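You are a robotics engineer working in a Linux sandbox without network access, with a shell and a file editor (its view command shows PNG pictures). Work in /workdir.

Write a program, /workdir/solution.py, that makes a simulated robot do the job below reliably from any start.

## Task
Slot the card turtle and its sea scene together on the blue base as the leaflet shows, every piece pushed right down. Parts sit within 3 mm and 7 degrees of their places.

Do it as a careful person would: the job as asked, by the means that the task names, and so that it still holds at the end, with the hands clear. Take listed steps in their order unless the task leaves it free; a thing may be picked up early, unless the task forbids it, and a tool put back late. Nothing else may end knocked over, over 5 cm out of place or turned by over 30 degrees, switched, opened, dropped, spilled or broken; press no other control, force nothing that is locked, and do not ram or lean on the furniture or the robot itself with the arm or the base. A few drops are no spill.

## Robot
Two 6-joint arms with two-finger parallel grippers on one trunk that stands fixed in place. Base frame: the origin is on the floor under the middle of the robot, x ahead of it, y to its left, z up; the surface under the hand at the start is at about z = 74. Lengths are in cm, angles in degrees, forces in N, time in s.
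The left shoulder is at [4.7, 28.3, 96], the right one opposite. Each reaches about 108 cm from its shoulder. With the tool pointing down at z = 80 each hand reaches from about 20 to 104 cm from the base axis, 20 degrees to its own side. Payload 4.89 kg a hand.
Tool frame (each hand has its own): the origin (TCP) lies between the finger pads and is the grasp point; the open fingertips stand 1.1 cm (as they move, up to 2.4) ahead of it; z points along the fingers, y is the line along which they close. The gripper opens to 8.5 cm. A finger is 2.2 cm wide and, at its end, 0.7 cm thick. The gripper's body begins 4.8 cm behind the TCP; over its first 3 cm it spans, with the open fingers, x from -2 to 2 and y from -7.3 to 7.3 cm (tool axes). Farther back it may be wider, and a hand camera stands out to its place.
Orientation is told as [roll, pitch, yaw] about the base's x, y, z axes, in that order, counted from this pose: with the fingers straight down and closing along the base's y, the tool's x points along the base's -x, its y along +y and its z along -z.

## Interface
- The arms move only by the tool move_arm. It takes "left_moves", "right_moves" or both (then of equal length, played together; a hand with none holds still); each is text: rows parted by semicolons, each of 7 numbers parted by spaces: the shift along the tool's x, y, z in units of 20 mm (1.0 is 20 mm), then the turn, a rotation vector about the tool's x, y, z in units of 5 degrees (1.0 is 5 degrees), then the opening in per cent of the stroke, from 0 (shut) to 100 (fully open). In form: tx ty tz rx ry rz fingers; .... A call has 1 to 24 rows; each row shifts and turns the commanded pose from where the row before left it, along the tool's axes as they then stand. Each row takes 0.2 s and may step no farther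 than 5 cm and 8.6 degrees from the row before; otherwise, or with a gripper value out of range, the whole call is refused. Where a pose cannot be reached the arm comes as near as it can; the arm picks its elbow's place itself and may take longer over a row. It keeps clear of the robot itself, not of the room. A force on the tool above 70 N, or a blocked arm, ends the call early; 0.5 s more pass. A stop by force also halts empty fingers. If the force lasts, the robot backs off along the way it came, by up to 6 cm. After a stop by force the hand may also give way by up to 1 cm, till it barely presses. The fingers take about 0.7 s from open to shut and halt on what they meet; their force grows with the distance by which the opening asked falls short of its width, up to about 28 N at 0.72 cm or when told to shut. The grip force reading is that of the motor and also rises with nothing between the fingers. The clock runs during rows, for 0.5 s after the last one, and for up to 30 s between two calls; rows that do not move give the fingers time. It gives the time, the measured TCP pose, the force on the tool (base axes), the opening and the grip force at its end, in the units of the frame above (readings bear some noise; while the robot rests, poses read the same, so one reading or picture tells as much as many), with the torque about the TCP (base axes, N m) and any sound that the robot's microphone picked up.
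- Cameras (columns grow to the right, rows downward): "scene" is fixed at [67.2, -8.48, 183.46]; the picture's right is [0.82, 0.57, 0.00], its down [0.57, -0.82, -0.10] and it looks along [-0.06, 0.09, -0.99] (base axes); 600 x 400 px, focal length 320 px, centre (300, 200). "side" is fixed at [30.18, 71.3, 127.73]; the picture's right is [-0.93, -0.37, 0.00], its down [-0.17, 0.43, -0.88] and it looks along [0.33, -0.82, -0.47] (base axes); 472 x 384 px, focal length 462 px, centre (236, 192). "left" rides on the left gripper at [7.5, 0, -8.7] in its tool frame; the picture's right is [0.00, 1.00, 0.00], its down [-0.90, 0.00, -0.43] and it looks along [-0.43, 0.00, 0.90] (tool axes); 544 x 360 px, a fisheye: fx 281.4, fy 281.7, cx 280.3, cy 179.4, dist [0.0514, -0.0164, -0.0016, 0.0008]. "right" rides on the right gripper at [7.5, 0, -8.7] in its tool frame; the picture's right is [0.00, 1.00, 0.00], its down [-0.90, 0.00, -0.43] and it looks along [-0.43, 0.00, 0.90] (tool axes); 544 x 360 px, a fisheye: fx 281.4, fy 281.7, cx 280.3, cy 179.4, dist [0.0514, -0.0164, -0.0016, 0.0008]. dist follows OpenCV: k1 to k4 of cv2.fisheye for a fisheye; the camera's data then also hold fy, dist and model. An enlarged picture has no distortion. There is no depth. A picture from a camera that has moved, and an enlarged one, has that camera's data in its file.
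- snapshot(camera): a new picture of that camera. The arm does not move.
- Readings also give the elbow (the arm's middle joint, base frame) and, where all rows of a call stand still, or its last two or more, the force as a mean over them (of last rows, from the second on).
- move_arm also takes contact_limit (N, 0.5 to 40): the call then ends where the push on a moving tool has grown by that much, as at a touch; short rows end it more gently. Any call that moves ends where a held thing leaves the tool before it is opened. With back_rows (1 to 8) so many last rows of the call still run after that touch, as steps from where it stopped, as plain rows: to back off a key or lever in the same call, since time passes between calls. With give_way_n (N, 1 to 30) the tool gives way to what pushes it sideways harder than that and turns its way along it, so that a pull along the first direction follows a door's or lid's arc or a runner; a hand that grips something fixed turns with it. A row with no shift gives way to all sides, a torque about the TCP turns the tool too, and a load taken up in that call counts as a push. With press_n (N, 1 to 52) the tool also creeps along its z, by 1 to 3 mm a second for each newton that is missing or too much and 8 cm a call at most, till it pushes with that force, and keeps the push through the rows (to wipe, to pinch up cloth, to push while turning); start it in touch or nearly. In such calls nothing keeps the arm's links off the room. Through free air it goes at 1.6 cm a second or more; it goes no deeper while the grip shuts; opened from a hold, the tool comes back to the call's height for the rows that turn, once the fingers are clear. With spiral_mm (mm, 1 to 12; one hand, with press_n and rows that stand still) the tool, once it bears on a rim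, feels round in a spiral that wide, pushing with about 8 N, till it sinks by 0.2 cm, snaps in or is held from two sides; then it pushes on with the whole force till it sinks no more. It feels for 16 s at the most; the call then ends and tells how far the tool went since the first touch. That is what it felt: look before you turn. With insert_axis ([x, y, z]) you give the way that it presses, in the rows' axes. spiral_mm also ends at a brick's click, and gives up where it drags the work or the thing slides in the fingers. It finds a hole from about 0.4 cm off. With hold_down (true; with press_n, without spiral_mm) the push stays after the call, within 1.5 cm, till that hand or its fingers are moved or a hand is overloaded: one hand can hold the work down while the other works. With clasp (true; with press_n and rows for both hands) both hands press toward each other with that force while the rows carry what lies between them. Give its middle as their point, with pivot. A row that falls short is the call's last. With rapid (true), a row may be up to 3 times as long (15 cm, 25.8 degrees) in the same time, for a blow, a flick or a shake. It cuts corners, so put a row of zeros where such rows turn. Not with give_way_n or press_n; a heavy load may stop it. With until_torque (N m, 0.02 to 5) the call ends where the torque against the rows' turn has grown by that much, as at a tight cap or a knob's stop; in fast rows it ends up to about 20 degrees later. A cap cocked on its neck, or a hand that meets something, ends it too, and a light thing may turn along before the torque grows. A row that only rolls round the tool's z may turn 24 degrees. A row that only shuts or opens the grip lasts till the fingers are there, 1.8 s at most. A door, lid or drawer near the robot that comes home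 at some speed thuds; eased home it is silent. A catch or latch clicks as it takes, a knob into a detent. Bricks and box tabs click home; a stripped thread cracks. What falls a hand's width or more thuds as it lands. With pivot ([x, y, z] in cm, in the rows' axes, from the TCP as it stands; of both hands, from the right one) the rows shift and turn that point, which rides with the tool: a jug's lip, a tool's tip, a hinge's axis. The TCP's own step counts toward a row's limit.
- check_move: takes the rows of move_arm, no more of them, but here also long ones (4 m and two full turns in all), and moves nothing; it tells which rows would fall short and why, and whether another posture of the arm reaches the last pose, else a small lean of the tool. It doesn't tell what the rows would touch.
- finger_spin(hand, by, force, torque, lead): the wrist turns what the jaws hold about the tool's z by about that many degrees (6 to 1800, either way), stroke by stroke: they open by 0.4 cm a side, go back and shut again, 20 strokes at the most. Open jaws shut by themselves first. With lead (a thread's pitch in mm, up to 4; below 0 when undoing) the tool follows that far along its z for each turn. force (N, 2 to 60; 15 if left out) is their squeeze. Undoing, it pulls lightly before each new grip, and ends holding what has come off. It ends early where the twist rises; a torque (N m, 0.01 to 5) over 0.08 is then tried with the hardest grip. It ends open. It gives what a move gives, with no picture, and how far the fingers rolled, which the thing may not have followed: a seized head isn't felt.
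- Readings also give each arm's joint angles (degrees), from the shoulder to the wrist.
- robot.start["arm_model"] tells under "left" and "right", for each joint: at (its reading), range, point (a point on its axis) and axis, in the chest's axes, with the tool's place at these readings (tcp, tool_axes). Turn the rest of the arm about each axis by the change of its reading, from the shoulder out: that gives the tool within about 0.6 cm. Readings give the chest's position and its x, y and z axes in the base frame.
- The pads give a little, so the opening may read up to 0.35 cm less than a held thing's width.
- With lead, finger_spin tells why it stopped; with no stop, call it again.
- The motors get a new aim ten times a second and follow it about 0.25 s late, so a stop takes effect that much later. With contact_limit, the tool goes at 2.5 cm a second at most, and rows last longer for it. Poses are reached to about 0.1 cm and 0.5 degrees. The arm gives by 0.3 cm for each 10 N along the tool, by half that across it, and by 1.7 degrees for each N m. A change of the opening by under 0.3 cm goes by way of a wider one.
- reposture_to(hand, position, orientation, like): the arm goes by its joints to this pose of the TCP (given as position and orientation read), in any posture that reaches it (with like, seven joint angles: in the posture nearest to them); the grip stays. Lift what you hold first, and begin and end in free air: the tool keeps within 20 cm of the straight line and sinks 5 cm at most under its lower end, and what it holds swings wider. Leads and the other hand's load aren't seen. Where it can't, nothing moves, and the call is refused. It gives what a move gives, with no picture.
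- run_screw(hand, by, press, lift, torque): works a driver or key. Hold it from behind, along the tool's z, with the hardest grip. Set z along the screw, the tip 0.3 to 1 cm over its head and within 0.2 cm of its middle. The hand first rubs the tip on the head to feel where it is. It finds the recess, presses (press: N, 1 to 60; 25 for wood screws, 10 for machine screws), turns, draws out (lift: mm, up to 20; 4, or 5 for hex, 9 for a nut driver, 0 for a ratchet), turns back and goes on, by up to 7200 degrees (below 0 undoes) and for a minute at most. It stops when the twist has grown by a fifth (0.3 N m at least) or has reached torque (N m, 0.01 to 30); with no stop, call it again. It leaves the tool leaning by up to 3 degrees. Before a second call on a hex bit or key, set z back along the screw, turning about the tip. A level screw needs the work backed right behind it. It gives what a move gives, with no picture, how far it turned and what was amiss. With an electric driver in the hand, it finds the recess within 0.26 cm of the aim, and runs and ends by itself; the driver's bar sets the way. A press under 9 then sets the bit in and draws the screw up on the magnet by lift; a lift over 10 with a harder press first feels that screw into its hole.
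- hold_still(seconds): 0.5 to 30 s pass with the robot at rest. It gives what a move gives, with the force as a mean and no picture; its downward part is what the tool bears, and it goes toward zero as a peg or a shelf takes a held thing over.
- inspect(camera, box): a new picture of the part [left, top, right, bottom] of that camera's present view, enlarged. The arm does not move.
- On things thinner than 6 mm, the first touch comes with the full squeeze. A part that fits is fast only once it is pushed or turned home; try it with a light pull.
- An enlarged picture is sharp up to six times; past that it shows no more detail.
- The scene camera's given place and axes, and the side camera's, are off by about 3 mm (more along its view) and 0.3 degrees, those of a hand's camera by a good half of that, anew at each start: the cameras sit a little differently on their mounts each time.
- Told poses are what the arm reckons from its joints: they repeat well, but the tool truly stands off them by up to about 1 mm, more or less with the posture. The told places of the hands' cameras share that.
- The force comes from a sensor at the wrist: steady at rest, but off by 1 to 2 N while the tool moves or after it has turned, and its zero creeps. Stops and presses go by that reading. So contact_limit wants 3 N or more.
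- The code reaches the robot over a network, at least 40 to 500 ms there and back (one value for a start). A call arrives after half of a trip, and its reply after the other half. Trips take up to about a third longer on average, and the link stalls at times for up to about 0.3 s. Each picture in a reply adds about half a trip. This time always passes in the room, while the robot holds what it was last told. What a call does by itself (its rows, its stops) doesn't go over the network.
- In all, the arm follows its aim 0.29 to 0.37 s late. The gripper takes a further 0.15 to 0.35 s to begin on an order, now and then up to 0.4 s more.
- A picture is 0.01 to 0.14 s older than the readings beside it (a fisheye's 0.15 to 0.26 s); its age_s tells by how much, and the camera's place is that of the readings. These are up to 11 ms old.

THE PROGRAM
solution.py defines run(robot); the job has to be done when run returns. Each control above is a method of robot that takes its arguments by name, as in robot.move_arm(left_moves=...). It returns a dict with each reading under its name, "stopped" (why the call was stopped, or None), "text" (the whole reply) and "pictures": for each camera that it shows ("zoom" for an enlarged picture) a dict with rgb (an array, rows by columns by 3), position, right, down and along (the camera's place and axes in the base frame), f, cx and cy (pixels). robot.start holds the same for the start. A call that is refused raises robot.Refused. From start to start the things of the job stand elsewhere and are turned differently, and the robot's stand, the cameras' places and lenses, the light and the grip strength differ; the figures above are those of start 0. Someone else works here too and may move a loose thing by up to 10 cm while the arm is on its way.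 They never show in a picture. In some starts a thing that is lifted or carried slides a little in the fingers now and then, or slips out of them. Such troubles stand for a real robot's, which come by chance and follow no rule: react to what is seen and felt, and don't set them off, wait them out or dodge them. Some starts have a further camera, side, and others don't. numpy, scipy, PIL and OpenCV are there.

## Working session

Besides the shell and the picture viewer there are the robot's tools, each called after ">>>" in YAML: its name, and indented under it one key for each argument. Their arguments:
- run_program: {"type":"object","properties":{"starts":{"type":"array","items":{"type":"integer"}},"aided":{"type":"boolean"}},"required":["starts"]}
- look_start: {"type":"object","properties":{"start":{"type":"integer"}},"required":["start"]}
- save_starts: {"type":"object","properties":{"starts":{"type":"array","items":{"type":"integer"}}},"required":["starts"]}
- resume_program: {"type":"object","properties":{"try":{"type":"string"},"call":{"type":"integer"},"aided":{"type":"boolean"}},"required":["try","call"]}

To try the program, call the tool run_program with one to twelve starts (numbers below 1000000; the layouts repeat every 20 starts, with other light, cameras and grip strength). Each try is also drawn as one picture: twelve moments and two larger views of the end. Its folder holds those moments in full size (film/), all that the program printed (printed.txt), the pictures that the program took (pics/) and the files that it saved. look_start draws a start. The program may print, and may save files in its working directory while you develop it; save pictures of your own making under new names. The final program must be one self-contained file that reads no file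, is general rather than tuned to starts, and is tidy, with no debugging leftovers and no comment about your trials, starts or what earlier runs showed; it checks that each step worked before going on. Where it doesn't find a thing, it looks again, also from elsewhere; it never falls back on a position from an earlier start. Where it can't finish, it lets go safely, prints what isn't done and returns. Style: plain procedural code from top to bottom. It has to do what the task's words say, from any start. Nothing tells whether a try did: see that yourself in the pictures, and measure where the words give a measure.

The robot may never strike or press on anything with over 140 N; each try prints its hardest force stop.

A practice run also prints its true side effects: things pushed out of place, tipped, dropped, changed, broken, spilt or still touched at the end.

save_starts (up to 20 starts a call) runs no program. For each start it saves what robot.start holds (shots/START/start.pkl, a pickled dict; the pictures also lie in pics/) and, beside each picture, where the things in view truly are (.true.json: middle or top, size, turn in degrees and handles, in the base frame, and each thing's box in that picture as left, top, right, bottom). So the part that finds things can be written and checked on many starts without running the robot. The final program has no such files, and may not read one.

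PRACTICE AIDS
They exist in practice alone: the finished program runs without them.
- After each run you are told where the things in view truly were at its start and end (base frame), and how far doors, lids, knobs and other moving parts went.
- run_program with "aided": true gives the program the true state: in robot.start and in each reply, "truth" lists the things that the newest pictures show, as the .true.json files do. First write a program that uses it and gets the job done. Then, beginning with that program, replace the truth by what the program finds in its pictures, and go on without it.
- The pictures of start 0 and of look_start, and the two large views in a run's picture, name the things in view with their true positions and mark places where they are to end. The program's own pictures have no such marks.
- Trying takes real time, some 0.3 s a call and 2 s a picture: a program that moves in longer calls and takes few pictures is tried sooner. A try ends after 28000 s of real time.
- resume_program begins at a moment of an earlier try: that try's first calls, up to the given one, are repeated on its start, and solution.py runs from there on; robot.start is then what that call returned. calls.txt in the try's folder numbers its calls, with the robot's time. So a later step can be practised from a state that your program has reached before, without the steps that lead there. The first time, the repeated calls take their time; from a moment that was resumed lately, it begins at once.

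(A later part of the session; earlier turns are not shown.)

View /workdir/pics/a.png

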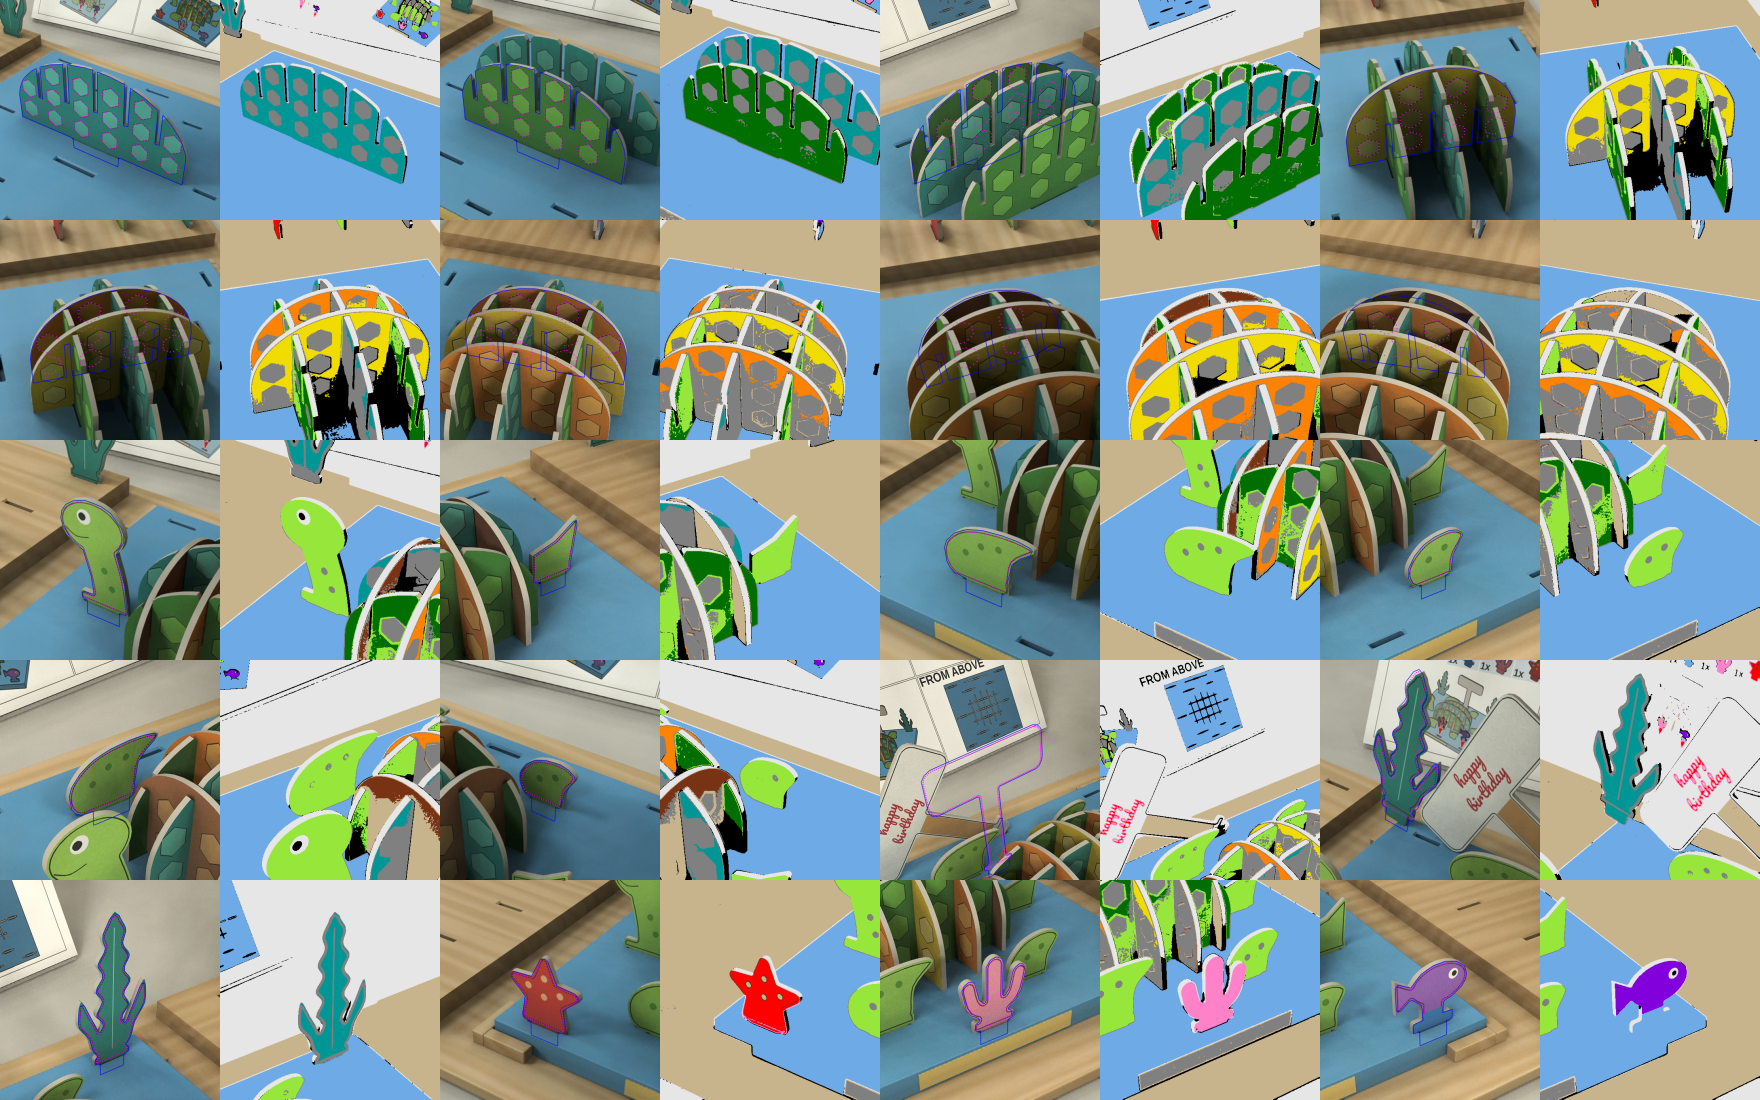

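```bash
cd /workdir && ls -la . src dev && wc src/*.py && cat src/a_geometry.py src/c_robot.py src/d_base.py
```

```text
.:
total 52
drwxr-xr-x  8 agent agent  4096 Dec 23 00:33 .
drwxr-xr-x 22 root  root   4096 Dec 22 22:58 ..
drwxr-xr-x  2 agent agent  4096 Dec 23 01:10 dev
drwxr-xr-x  2 agent agent  4096 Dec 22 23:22 pics
drwxr-xr-x 20 agent agent  4096 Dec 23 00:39 runs
drwxr-xr-x 22 agent agent  4096 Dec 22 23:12 shots
-rw-r--r--  1 agent agent 18870 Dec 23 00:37 solution.py
drwxr-xr-x  2 agent agent  4096 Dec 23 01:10 src
drwxr-xr-x  3 agent agent  4096 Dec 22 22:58 start0

dev:
total 76
drwxr-xr-x 2 agent agent 4096 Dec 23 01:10 .
drwxr-xr-x 8 agent agent 4096 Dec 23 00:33 ..
-rw-r--r-- 1 agent agent 2868 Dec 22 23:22 ba.py
-rw-r--r-- 1 agent agent 3225 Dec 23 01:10 common.py
-rw-r--r-- 1 agent agent 1033 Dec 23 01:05 data.py
-rw-r--r-- 1 agent agent 1458 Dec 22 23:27 e1.py
-rw-r--r-- 1 agent agent 3941 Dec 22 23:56 e2.py
-rw-r--r-- 1 agent agent 1648 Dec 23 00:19 e3.py
-rw-r--r-- 1 agent agent 6498 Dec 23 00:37 e4.py
-rw-r--r-- 1 agent agent 4087 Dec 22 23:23 lib0.py
-rw-r--r-- 1 agent agent 5108 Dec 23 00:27 strokes.pkl
-rw-r--r-- 1 agent agent 1041 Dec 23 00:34 t_cal.py
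-rw-r--r-- 1 agent agent 2207 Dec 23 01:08 t_col.py
-rw-r--r-- 1 agent agent 1428 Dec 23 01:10 t_fit.py
-rw-r--r-- 1 agent agent 1818 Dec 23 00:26 trace.py
-rw-r--r-- 1 agent agent 2160 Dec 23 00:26 trace2.py
-rw-r--r-- 1 agent agent 1203 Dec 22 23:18 viz.py

src:
total 48
drwxr-xr-x 2 agent agent 4096 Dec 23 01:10 .
drwxr-xr-x 8 agent agent 4096 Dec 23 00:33 ..
-rw-r--r-- 1 agent agent 2129 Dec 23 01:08 a_geometry.py
-rw-r--r-- 1 agent agent 8426 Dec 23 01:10 b_kit.py
-rw-r--r-- 1 agent agent 4925 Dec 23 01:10 c_robot.py
-rw-r--r-- 1 agent agent 5013 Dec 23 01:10 d_base.py
-rw-r--r-- 1 agent agent 5509 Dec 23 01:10 e_vision.py
   71   298  2129 src/a_geometry.py
  173  1192  8426 src/b_kit.py
  105   588  4925 src/c_robot.py
  101   619  5013 src/d_base.py
  104   721  5509 src/e_vision.py
  554  3418 26002 total
"""Builds the card turtle and its sea scene on the blue base.

Poses are 4 x 4 matrices. Unless said otherwise they are in the frame of the blue base: the origin
is the middle of its top, x runs from the turtle's head to its tail, y from the front edge to the
back and z up. Lengths are in cm, angles in degrees.
"""
from types import SimpleNamespace

import cv2
import numpy as np
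from scipy import ndimage
from scipy.optimize import least_squares
from scipy.spatial.transform import Rotation

HANDS = ("left", "right")
SIDE = {"left": -1, "right": 1}
OTHER = {"left": "right", "right": "left"}
FINGERTIP = 2.4  # the shut fingertips stand this far ahead of the TCP
SHUT, AJAR, READY = 0, 12, 22  # openings in per cent


class Trouble(Exception):
    """A step did not go as it should."""


# ---------------------------------------------------------------- geometry

def pose(position=(0, 0, 0), axes=np.eye(3)):
    result = np.eye(4)
    result[:3, :3], result[:3, 3] = axes, position
    return result


def shift(x, y, z):
    return pose((x, y, z))


def turn(axis, angle):
    return pose(axes=Rotation.from_euler(axis, angle, degrees=True).as_matrix())


def nudge(six):
    """The pose for a shift and a rotation vector, given as six numbers."""
    return pose(six[:3], Rotation.from_rotvec(six[3:], degrees=True).as_matrix())


def difference(a, b):
    """The six numbers that nudge pose a, along its own axes, to pose b."""
    step = inverse(a) @ b
    return np.r_[step[:3, 3], Rotation.from_matrix(step[:3, :3]).as_rotvec(degrees=True)]


def inverse(a):
    return np.linalg.inv(a)


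def place(a, points):
    return np.asarray(points, float) @ a[:3, :3].T + a[:3, 3]


def pointing_down(yaw, lean=0):
    """Tool axes with the fingers down and the camera in front, then leant back and turned."""
    return turn("z", yaw - 90) @ turn("y", lean) @ turn("x", 180)


def plane_grid(xs, ys):
    return np.stack([*np.meshgrid(xs, ys), np.zeros((len(ys), len(xs)))], -1)


def box_around(low, high):
    return np.array([(x, y, z) for x in (low[0], high[0]) for y in (low[1], high[1]) for z in (low[2], high[2])])


# ---------------------------------------------------------------- moving the arms

def told_pose(reading, hand):
    """The measured tool pose in the robot's frame."""
    axes = Rotation.from_euler("xyz", reading[hand + "_orientation"], degrees=True).as_matrix()
    return pose(reading[hand + "_position"], axes @ np.diag([-1.0, 1.0, -1.0]))


def tool(job, hand):
    return inverse(job.base[hand]) @ told_pose(job.reading, hand)


def aim(job, hand):
    """The pose that the arm was last told to take."""
    return inverse(job.base[hand]) @ job.aim[hand]


def rows_between(start, end, opening, step):
    whole = difference(start, end)
    count = int(max(1, np.ceil(np.linalg.norm(whole[:3]) / step), np.ceil(np.linalg.norm(whole[3:]) / 8.3)))
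    poses = [start @ nudge(whole * i / count) for i in range(count + 1)]
    steps = [difference(a, b) / [2, 2, 2, 5, 5, 5] for a, b in zip(poses, poses[1:])]
    return [" ".join("%.4f" % value for value in (*row, opening)) for row in steps]


def drive(job, hand, goals, opening=None, step=4.5, rest=0, **options):
    """Moves one hand through the goals, and returns why it stopped early, if it did."""
    if opening is not None:
        job.opening[hand] = opening
    path = [aim(job, hand), *goals]
    rows = [row for a, b in zip(path, path[1:]) for row in rows_between(a, b, job.opening[hand], step)]
    rows += ["0 0 0 0 0 0 %.4f" % job.opening[hand]] * rest
    for first in range(0, len(rows), 24):
        job.reading = job.robot.move_arm(**{hand + "_moves": ";".join(rows[first:first + 24])}, **options)
        if job.reading["stopped"]:
            break
    # Rows are relative, so keep the reckoned aim tied to the readings without copying their play.
    error = difference(path[-1], tool(job, hand))
    plain = not job.reading["stopped"] and "press_n" not in options
    job.aim[hand] = job.base[hand] @ path[-1] @ nudge(error * (0.3 if plain else 1.0))
    return job.reading["stopped"]


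def move(job, hand, *goals, **options):
    """A move through free air."""
    stopped = drive(job, hand, goals, **options)
    if stopped:
        raise Trouble("the %s hand was %s" % (hand, stopped))


def reachable(job, hand, goal):
    step = difference(aim(job, hand), goal) / [2, 2, 2, 5, 5, 5]
    row = " ".join("%.4f" % value for value in (*step, job.opening[hand]))
    return "every row is in reach" in job.robot.check_move(**{hand + "_moves": row})["text"]


# ---------------------------------------------------------------- cameras

def camera_pose(picture):
    axes = Rotation.from_matrix(np.column_stack([picture["right"], picture["down"], picture["along"]]))
    return pose(picture["position"], axes.as_matrix())


def project(view, points):
    """Pixel places of points; the middle of the top left pixel is (0, 0)."""
    lens, to_camera = view.lens, np.float32(inverse(view.pose))
    x, y, z = np.moveaxis(np.asarray(points) @ to_camera[:3, :3].T + to_camera[:3, 3], -1, 0)
    scale = 1 / np.maximum(z, 1e-3)
    if lens.get("model") == "fisheye":
        radius = np.hypot(x, y) + 1e-9
        angle = np.arctan2(radius, z)
        scale = angle * np.polyval([*lens["dist"][::-1], 1], angle ** 2) / radius
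    return np.stack([lens["cx"] + lens["f"] * x * scale, lens["cy"] + lens.get("fy", lens["f"]) * y * scale], -1) - 0.5


def sample(image, pixels, outside=0):
    """The image's values at the given pixel places, which may have any shape."""
    flat = np.asarray(pixels, np.float32).reshape(-1, 2)
    padded = np.pad(flat, ((0, -len(flat) % 1024), (0, 0))).reshape(-1, 1024, 2)
    values = cv2.remap(image, padded, None, cv2.INTER_LINEAR, borderValue=(outside,) * 4)
    return values.reshape(-1, *image.shape[2:])[:len(flat)].reshape(*np.shape(pixels)[:-1], *image.shape[2:])


def viewpoint(job, hand, target, distance, yaw, lean, above=10):
    """The tool pose that shows the target at that distance, so many degrees above the picture's middle."""
    axes = pointing_down(yaw, lean)
    spot = place(job.mount[hand] @ turn("x", above), (0, 0, distance))
    return shift(*(np.asarray(target) - place(axes, spot))) @ axes


def photograph(job, hand, points):
    """An enlarged picture of the points from where the hand is."""
    lens = job.robot.start["pictures"][hand]
    size = np.array(lens["rgb"].shape[1::-1])
    pixels = project(SimpleNamespace(pose=tool(job, hand) @ job.mount[hand], lens=lens), points)
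    low, high = pixels.min(0), pixels.max(0)
    half = np.clip((high - low).max() / 2, 45, size.min() / 2)
    middle = np.clip((low + high) / 2, half, size - half)
    box = [int(value) for value in (*(middle - half), *(middle + half))]
    picture = job.robot.inspect(camera=hand, box=box)["pictures"]["zoom"]
    told = camera_pose(picture)
    return SimpleNamespace(rgb=picture["rgb"], lens=picture, told=told,
                           pose=inverse(job.base[hand]) @ told @ job.mount_error[hand])


# ---------------------------------------------------------------- finding the base

def blue_board(rgb):
    """Labels the blue regions of a picture, with their holes filled."""
    hue, saturation, value = np.moveaxis(cv2.cvtColor(cv2.GaussianBlur(rgb, (0, 0), 1), cv2.COLOR_RGB2HSV), -1, 0)
    blue = (hue > 88) & (hue < 118) & (saturation > 55) & (value > 45)
    return ndimage.label(ndimage.binary_fill_holes(blue))


def base_in(picture):
    """The rough pose of the blue base in the robot's frame, if the picture shows all of it."""
    xs, ys = np.arange(20, 120, 0.2), np.arange(-70, 70, 0.2)
    view = SimpleNamespace(pose=camera_pose(picture), lens=picture)
    labels, count = blue_board(sample(picture["rgb"], project(view, plane_grid(xs, ys) + (0, 0, WORK_HEIGHT))))
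    for label in range(1, count + 1):
        rows, columns = np.nonzero(labels == label)
        centre, size, angle = cv2.minAreaRect(np.float32(np.c_[xs[columns], ys[rows]]))
        if size[0] < size[1]:
            size, angle = size[::-1], angle + 90
        if np.allclose(size, BASE_SIZE, rtol=0.15) and len(rows) * 0.2 ** 2 > 0.85 * size[0] * size[1]:
            return shift(*centre, WORK_HEIGHT) @ turn("z", angle % 180 - 180)
    return None


def find_base(job):
    """Clears the view and finds the base, from above or else with the hands' cameras."""
    for hand in HANDS:
        move(job, hand, shift(50 * SIDE[hand], 45, 105) @ pointing_down(0), opening=SHUT)
    found = base_in(job.robot.snapshot(camera="scene")["pictures"]["scene"])
    for hand, ahead in [(hand, ahead) for ahead in (45, 65) for hand in HANDS]:
        if found is None:
            rest = aim(job, hand)
            move(job, hand, shift(12 * SIDE[hand], ahead, 116) @ pointing_down(0))
            found = base_in(job.robot.snapshot(camera=hand)["pictures"][hand])
            move(job, hand, rest)
    if found is None:
        raise Trouble("the blue base is not to be seen")
    job.base = dict.fromkeys(HANDS, found)


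def slots_in(view):
    """Pairs each slot of the base that the view shows with its pixel place."""
    xs, ys = np.arange(-16, 16, 0.05), np.arange(-14, 14, 0.05)
    grid = plane_grid(xs, ys) - (0, 0, SLOT_CHAMFER)
    flat = sample(view.rgb, project(view, grid))
    labels, count = blue_board(flat)
    if not count:
        return []
    board = labels == 1 + np.argmax(np.bincount(labels.ravel())[1:])
    blue = np.ascontiguousarray(flat[..., 2])
    shade = blue / np.maximum(cv2.medianBlur(blue, 41), 1.0)
    labels, count = ndimage.label((shade < 0.6) & board)
    pairs = []
    for label in range(1, count + 1):
        weights = np.clip((0.75 - shade) / 0.3, 0, 1) * ndimage.binary_dilation(labels == label, iterations=2)
        middle = np.tensordot(weights, grid, 2) / weights.sum()
        length = np.sqrt(12 * (weights * (grid[..., 0] - middle[0]) ** 2).sum() / weights.sum())
        x, y, slot_length = min(SLOTS, key=lambda slot: np.hypot(*(middle[:2] - slot[:2])))
        if np.hypot(middle[0] - x, middle[1] - y) < 1.4 and abs(length - slot_length) < 0.4:
            pairs.append(((x, y, -SLOT_CHAMFER), project(view, middle)))
    return pairs


def adjust(job, hand, sightings):
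    """Fits the camera's place on the hand and the base's pose to the slots seen so far."""
    start = job.base[hand]

    def misses(values):
        base, mount, play = start @ nudge(values[:6]), nudge(values[6:12]), values[12:].reshape(-1, 6)
        result = []
        for (view, pairs), loose in zip(sightings, play):
            moved = SimpleNamespace(pose=inverse(base) @ view.told @ mount @ nudge(loose), lens=view.lens)
            result.append((project(moved, [pair[0] for pair in pairs]) - [pair[1] for pair in pairs]).ravel() / 0.3)
        tilt = np.degrees(base[:2, 2]) / 0.04
        return np.concatenate([*result, tilt, values[6:12] / np.repeat([0.12, 0.2], 3), play.ravel() / 0.04])

    fit = least_squares(misses, np.zeros(12 + 6 * len(sightings)), loss="soft_l1")
    job.base[hand], job.mount_error[hand] = start @ nudge(fit.x[:6]), nudge(fit.x[6:12])
    return np.median(np.abs(fit.fun))


CALIBRATION_VIEWS = [(0, -10, 34), (90, -10, 34), (60, 20, 36), (0, 20, 34), (-70, -10, 34), (30, 0, 38), (-30, 0, 32)]


def calibrate(job, hand):
    """Learns where this arm finds the base, and how its camera sits, from views of the empty slots."""
    side, sightings, miss = SIDE[hand], [], np.inf
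    corners = box_around((-13, -11.5, 0), (13, 11.5, 0))
    for yaw, lean, distance in CALIBRATION_VIEWS:
        if len(sightings) >= 5:
            break
        move(job, hand, viewpoint(job, hand, (0, 0, 0), distance, side * yaw, lean), rest=2)
        view = photograph(job, hand, corners)
        pairs = slots_in(view)
        if len(pairs) >= 10:
            sightings.append((view, pairs))
            miss = adjust(job, hand, sightings)
    if len(sightings) < 3 or miss > 2.5:
        raise Trouble("the %s hand's camera cannot make out the slots of the base" % hand)
```

```bash
cd /workdir && cat src/b_kit.py
```

```text
# ---------------------------------------------------------------- the kit
# A piece has its own frame: x along the card, y up from the line on which it stands, z out of its face.

WORK_HEIGHT = 76.0  # first guess of the base's top above the floor
BASE_SIZE = (27.0, 22.5)
CARD = 0.3
TAB_DEPTH = 0.95
SLOT_CHAMFER = 0.13
UPRIGHT = turn("x", 90)
CELL = 0.04  # grid on which the shapes are drawn
CORNER = np.array([-10.0, -3.0])

# The leaflet's steps in their order: the piece and its place on the base.
LEAFLET = [
    ("short rib", 0, 3), ("long rib", 0, 0), ("short rib", 0, -3),
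    ("large arch", 0, 0), ("medium arch", -2.7, 0), ("medium arch", 2.7, 0),
    ("small arch", -5.4, 0), ("small arch", 5.4, 0),
    ("head", -10.1, 0), ("tail", 9.6, 0),
    ("large flipper", -4.6, 7.3), ("small flipper", 5, 7.3),
    ("large flipper", -4.6, -7.3), ("small flipper", 5, -7.3),
    ("sign", 0, 10.1), ("seaweed", -10.8, 10.1), ("seaweed", 10.8, 10.1),
    ("coral", 0.4, -10.1), ("starfish", -10.8, -10.1), ("fish", 10.6, -10.1),
]

# The dark line printed just inside each figure's edge; of a symmetric figure, its right half.
FIGURES = {
    "head": [
        1.53, .11, 1.25, 1.96, .71, 3.64, 1.15, 4.43, 1.15, 4.82, 1, 5.2, .42, 5.71, -.14, 5.92, -.93, 5.96,
        -1.41, 5.87, -1.79, 5.71, -2.23, 5.38, -2.47, 5.01, -2.55, 4.66, -2.48, 4.26, -2.04, 3.7, -1.21, 3.26,
        -.65, 1.63, -.47, .57, -.58, .42, -1.31, .36, -1.33, .11],
    "tail": [1.04, .11, 1.04, .49, 1.41, 2.76, .25, 2, -1.16, 1.59, -1.17, .11],
    "large flipper": [
        1.41, .12, 1.45, .32, 1.39, .58, 1.48, 1.35, 1.64, 2.07, 1.91, 2.43, 2.68, 3.04, 2.75, 3.18, 1.96, 3.31,
        1.06, 3.3, -.08, 3.19, -1.07, 2.92, -1.69, 2.57, -2.05, 2.26, -2.35, 1.88, -2.51, 1.39, -2.43, .73,
        -2.21, .36, -1.84, .11],
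    "small flipper": [
        1.03, .13, 1.16, 1.13, 1.74, 2.08, 1.72, 2.18, 1.42, 2.39, .93, 2.5, .08, 2.43, -.58, 2.19, -1.08, 1.8,
        -1.47, 1.2, -1.49, .75, -1.33, .31, -1.09, .11],
    "fish": [
        .52, 1.01, .57, 1.29, .67, 1.42, 1.19, 1.55, 1.81, 1.92, 2.01, 2.2, 2.07, 2.51, 1.91, 2.92, 1.44, 3.29,
        .72, 3.51, .08, 3.51, -.67, 3.27, -.99, 3.05, -1.3, 2.71, -1.5, 2.76, -2.14, 3.14, -2.16, 1.84,
        -2.06, 1.82, -1.45, 2.22, -1.27, 2.23, -.59, 1.6, -.54, 1.02],
    "starfish": [1.21, .11, 1.33, .26, 1.08, 1.53, 2.02, 2.39, 2.04, 2.52, 1.88, 2.63, .68, 2.75, .12, 3.94, 0, 3.99],
    "coral": [
        1.14, .12, 1.14, .37, .89, .47, .79, .71, .89, .87, 1.34, 1.18, 1.64, 1.67, 1.89, 2.71, 1.8, 2.97,
        1.55, 3.06, 1.34, 2.94, 1.06, 1.87, .94, 1.66, .68, 1.46, .5, 1.52, .4, 1.68, .4, 3.59, .34, 3.78,
        .21, 3.89, 0, 3.97],
    "seaweed": [
        1.15, .12, 1.15, .36, .99, .54, .99, .73, 1.28, 1.14, 1.55, 2.19, 2.23, 3.31, 2.28, 3.73, 2.17, 4.59,
        2.08, 4.56, 1.09, 2.29, .86, 2.22, .63, 2.5, .57, 2.65, .61, 3.01, 1.02, 3.6, .65, 4.37, .69, 4.67,
        1.05, 5.19, 1.02, 5.35, .66, 5.85, .62, 6.24, .92, 6.83, .55, 7.41, .45, 7.73, .62, 8.31, .6, 8.51,
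        .18, 9.26, 0, 9.4],
    "sign": [
        1.33, .12, 1.33, .37, .97, .38, .76, .61, .76, 7.51, .92, 7.7, 4.3, 7.7, 4.54, 7.75, 4.77, 7.9,
        4.93, 8.17, 4.98, 8.56, 4.97, 10.58, 4.87, 10.85, 4.71, 11.05, 4.3, 11.22, 0, 11.22],
}

# The shell's pieces are slices of one dome: half width, half depth, the slice's offset, and its slits.
RIB_SLITS, ARCH_SLITS = (-5.4, -2.7, 0, 2.7, 5.4), (-3, 0, 3)
SLICES = {
    "long rib": (7.8, 5.8, 0, RIB_SLITS), "short rib": (7.8, 5.8, 3, RIB_SLITS),
    "large arch": (5.8, 7.8, 0, ARCH_SLITS), "medium arch": (5.8, 7.8, 2.7, ARCH_SLITS),
    "small arch": (5.8, 7.8, 5.4, ARCH_SLITS),
}

# Width of the tab, where on the card the fingertips go, and its colour.
PIECES = {
    "long rib": (4.4, (0, 3.4), "teal"),
    "short rib": (3.6, (0, 2.9), "green"),
    "large arch": (0, (1.5, 3.5), "yellow"),
    "medium arch": (0, (1.5, 3.5), "orange"),
    "small arch": (0, (1.5, 3.0), "brown"),
    "head": (2.2, (-0.3, 2.7), "lime"),
    "tail": (1.6, (0, 0.6), "lime"),
    "large flipper": (2.4, (0, 0.9), "lime"),
    "small flipper": (1.6, (0, 0.7), "lime"),
    "sign": (2.2, (0, 7.8), "white"),
    "seaweed": (1.8, (0, 5.8), "teal"),
    "starfish": (1.8, (0, 0.9), "red"),
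    "coral": (1.8, (0, 0.9), "pink"),
    "fish": (1.8, (0, 0.9), "purple"),
}
SLOTS = [(x, y, PIECES[name][0] + 0.06) for name, x, y in LEAFLET if PIECES[name][0]]


def draw(mask, points, value=1, margin=0):
    corners = [np.int32(np.round((np.asarray(points) - CORNER) / CELL * 16))]
    cv2.fillPoly(mask, corners, value, shift=4)
    if margin:
        cv2.polylines(mask, corners, True, value, round(2 * margin / CELL) - 1, shift=4)


def rectangle(left, right, bottom, top):
    return [(left, bottom), (right, bottom), (right, top), (left, top)]


def draw_slice(mask, name):
    """Draws a piece of the shell, and returns the hexagons printed on it."""
    width, depth, offset, slits = SLICES[name]
    scale = np.sqrt(1 - (offset / depth) ** 2)
    angles = np.linspace(0, np.pi, 60)
    dome = np.c_[width * scale * np.cos(angles), 1.8 + 5 * scale * np.sin(angles)]
    draw(mask, [(width * scale, 0), *dome, (-width * scale, 0)])
    for x in slits:
        half = np.interp(x, *dome[::-1].T) / 2
        draw(mask, rectangle(x - 0.17, x + 0.17, *((half, 8) if "rib" in name else (-1, half))), 0)
    borders = np.array([-width * scale, *slits, width * scale])
    hexagon = 0.8 * np.array([(np.sin(a), np.cos(a)) for a in np.radians(np.arange(0, 361, 60))])
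    columns = [(a + b) / 2 for a, b in zip(borders, borders[1:]) if b - a > 2]
    return [hexagon + (x, y) for x in columns for y in (1.3, 3.2, 5.1) if y + 0.8 < np.interp(x, *dome[::-1].T)]


def draw_figure(mask, name):
    """Draws one of the figures, and returns the line printed on it."""
    line = np.reshape(FIGURES[name], (-1, 2))
    if line[-1, 0] == 0:
        line = np.r_[line, line[-2::-1] * (-1, 1)]
    draw(mask, line, margin=0.12)
    return [line if name == "fish" else np.r_[line, line[:1]]]


def along_line(line, spacing):
    length = np.r_[0, np.cumsum(np.linalg.norm(np.diff(line, axis=0), axis=1))]
    marks = np.arange(spacing / 2, length[-1], spacing)
    return np.c_[np.interp(marks, length, line[:, 0]), np.interp(marks, length, line[:, 1]), 0 * marks]


def signed_distance(mask):
    """For each cell, how far it is outside the drawn shape."""
    return np.float32(ndimage.distance_transform_edt(mask == 0) - ndimage.distance_transform_edt(mask)) * CELL


def contour(mask):
    found = max(cv2.findContours(np.uint8(mask), cv2.RETR_EXTERNAL, cv2.CHAIN_APPROX_NONE)[0], key=len)
    corners = cv2.approxPolyDP(found, 1.0, True)[:, 0] * CELL + CORNER
    return np.r_[corners, corners[:1]]


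def make_kind(name):
    """The shape of one kind of piece, and the points by which it is recognised."""
    tab, grip, colour = PIECES[name]
    painted = np.zeros((425, 501), np.uint8)
    lines = draw_slice(painted, name) if name in SLICES else draw_figure(painted, name)
    mask = painted.copy()
    if name == "fish":
        draw(mask, rectangle(-1.28, 1.28, 0, 0.55))
        draw(mask, rectangle(-0.64, 0.64, 0, 1))
    if tab:
        draw(mask, rectangle(-tab / 2, tab / 2, -TAB_DEPTH, 0))
    if name == "sign":
        draw(painted, rectangle(-1, 1, 0.6, 7.6), 0)
    for hexagon in lines if name in SLICES else []:
        draw(painted, hexagon, 0)
    if tab and name != "fish":
        draw(painted, rectangle(-tab / 2, tab / 2, -TAB_DEPTH, 0.3))
    distance = signed_distance(mask)
    core = signed_distance(painted) < -0.15
    spacing = np.sqrt(core.sum() / 110)
    cells = np.int32(plane_grid(np.arange(0, 500, spacing), np.arange(0, 424, spacing))[..., :2].reshape(-1, 2))
    cells = cells[core[cells[:, 1], cells[:, 0]]]
    outline, ring = contour(mask), contour(distance < 0.3)
    return SimpleNamespace(
        name=name, tab=tab, grip=np.array(grip), colour=colour, distance=distance,
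        outline=np.c_[outline, np.zeros(len(outline))], edge=along_line(outline, 0.3),
        lines=np.concatenate([along_line(line, 0.27 if name in SLICES else 0.15) for line in lines]),
        inside=np.c_[cells * CELL + CORNER, np.zeros(len(cells))], ring=along_line(ring, 0.35),
        middle=np.r_[(outline.min(0) + outline.max(0)) / 2, 0],
        symmetric=name in SLICES or FIGURES[name][-2] == 0)


KINDS = {name: make_kind(name) for name in PIECES}
```

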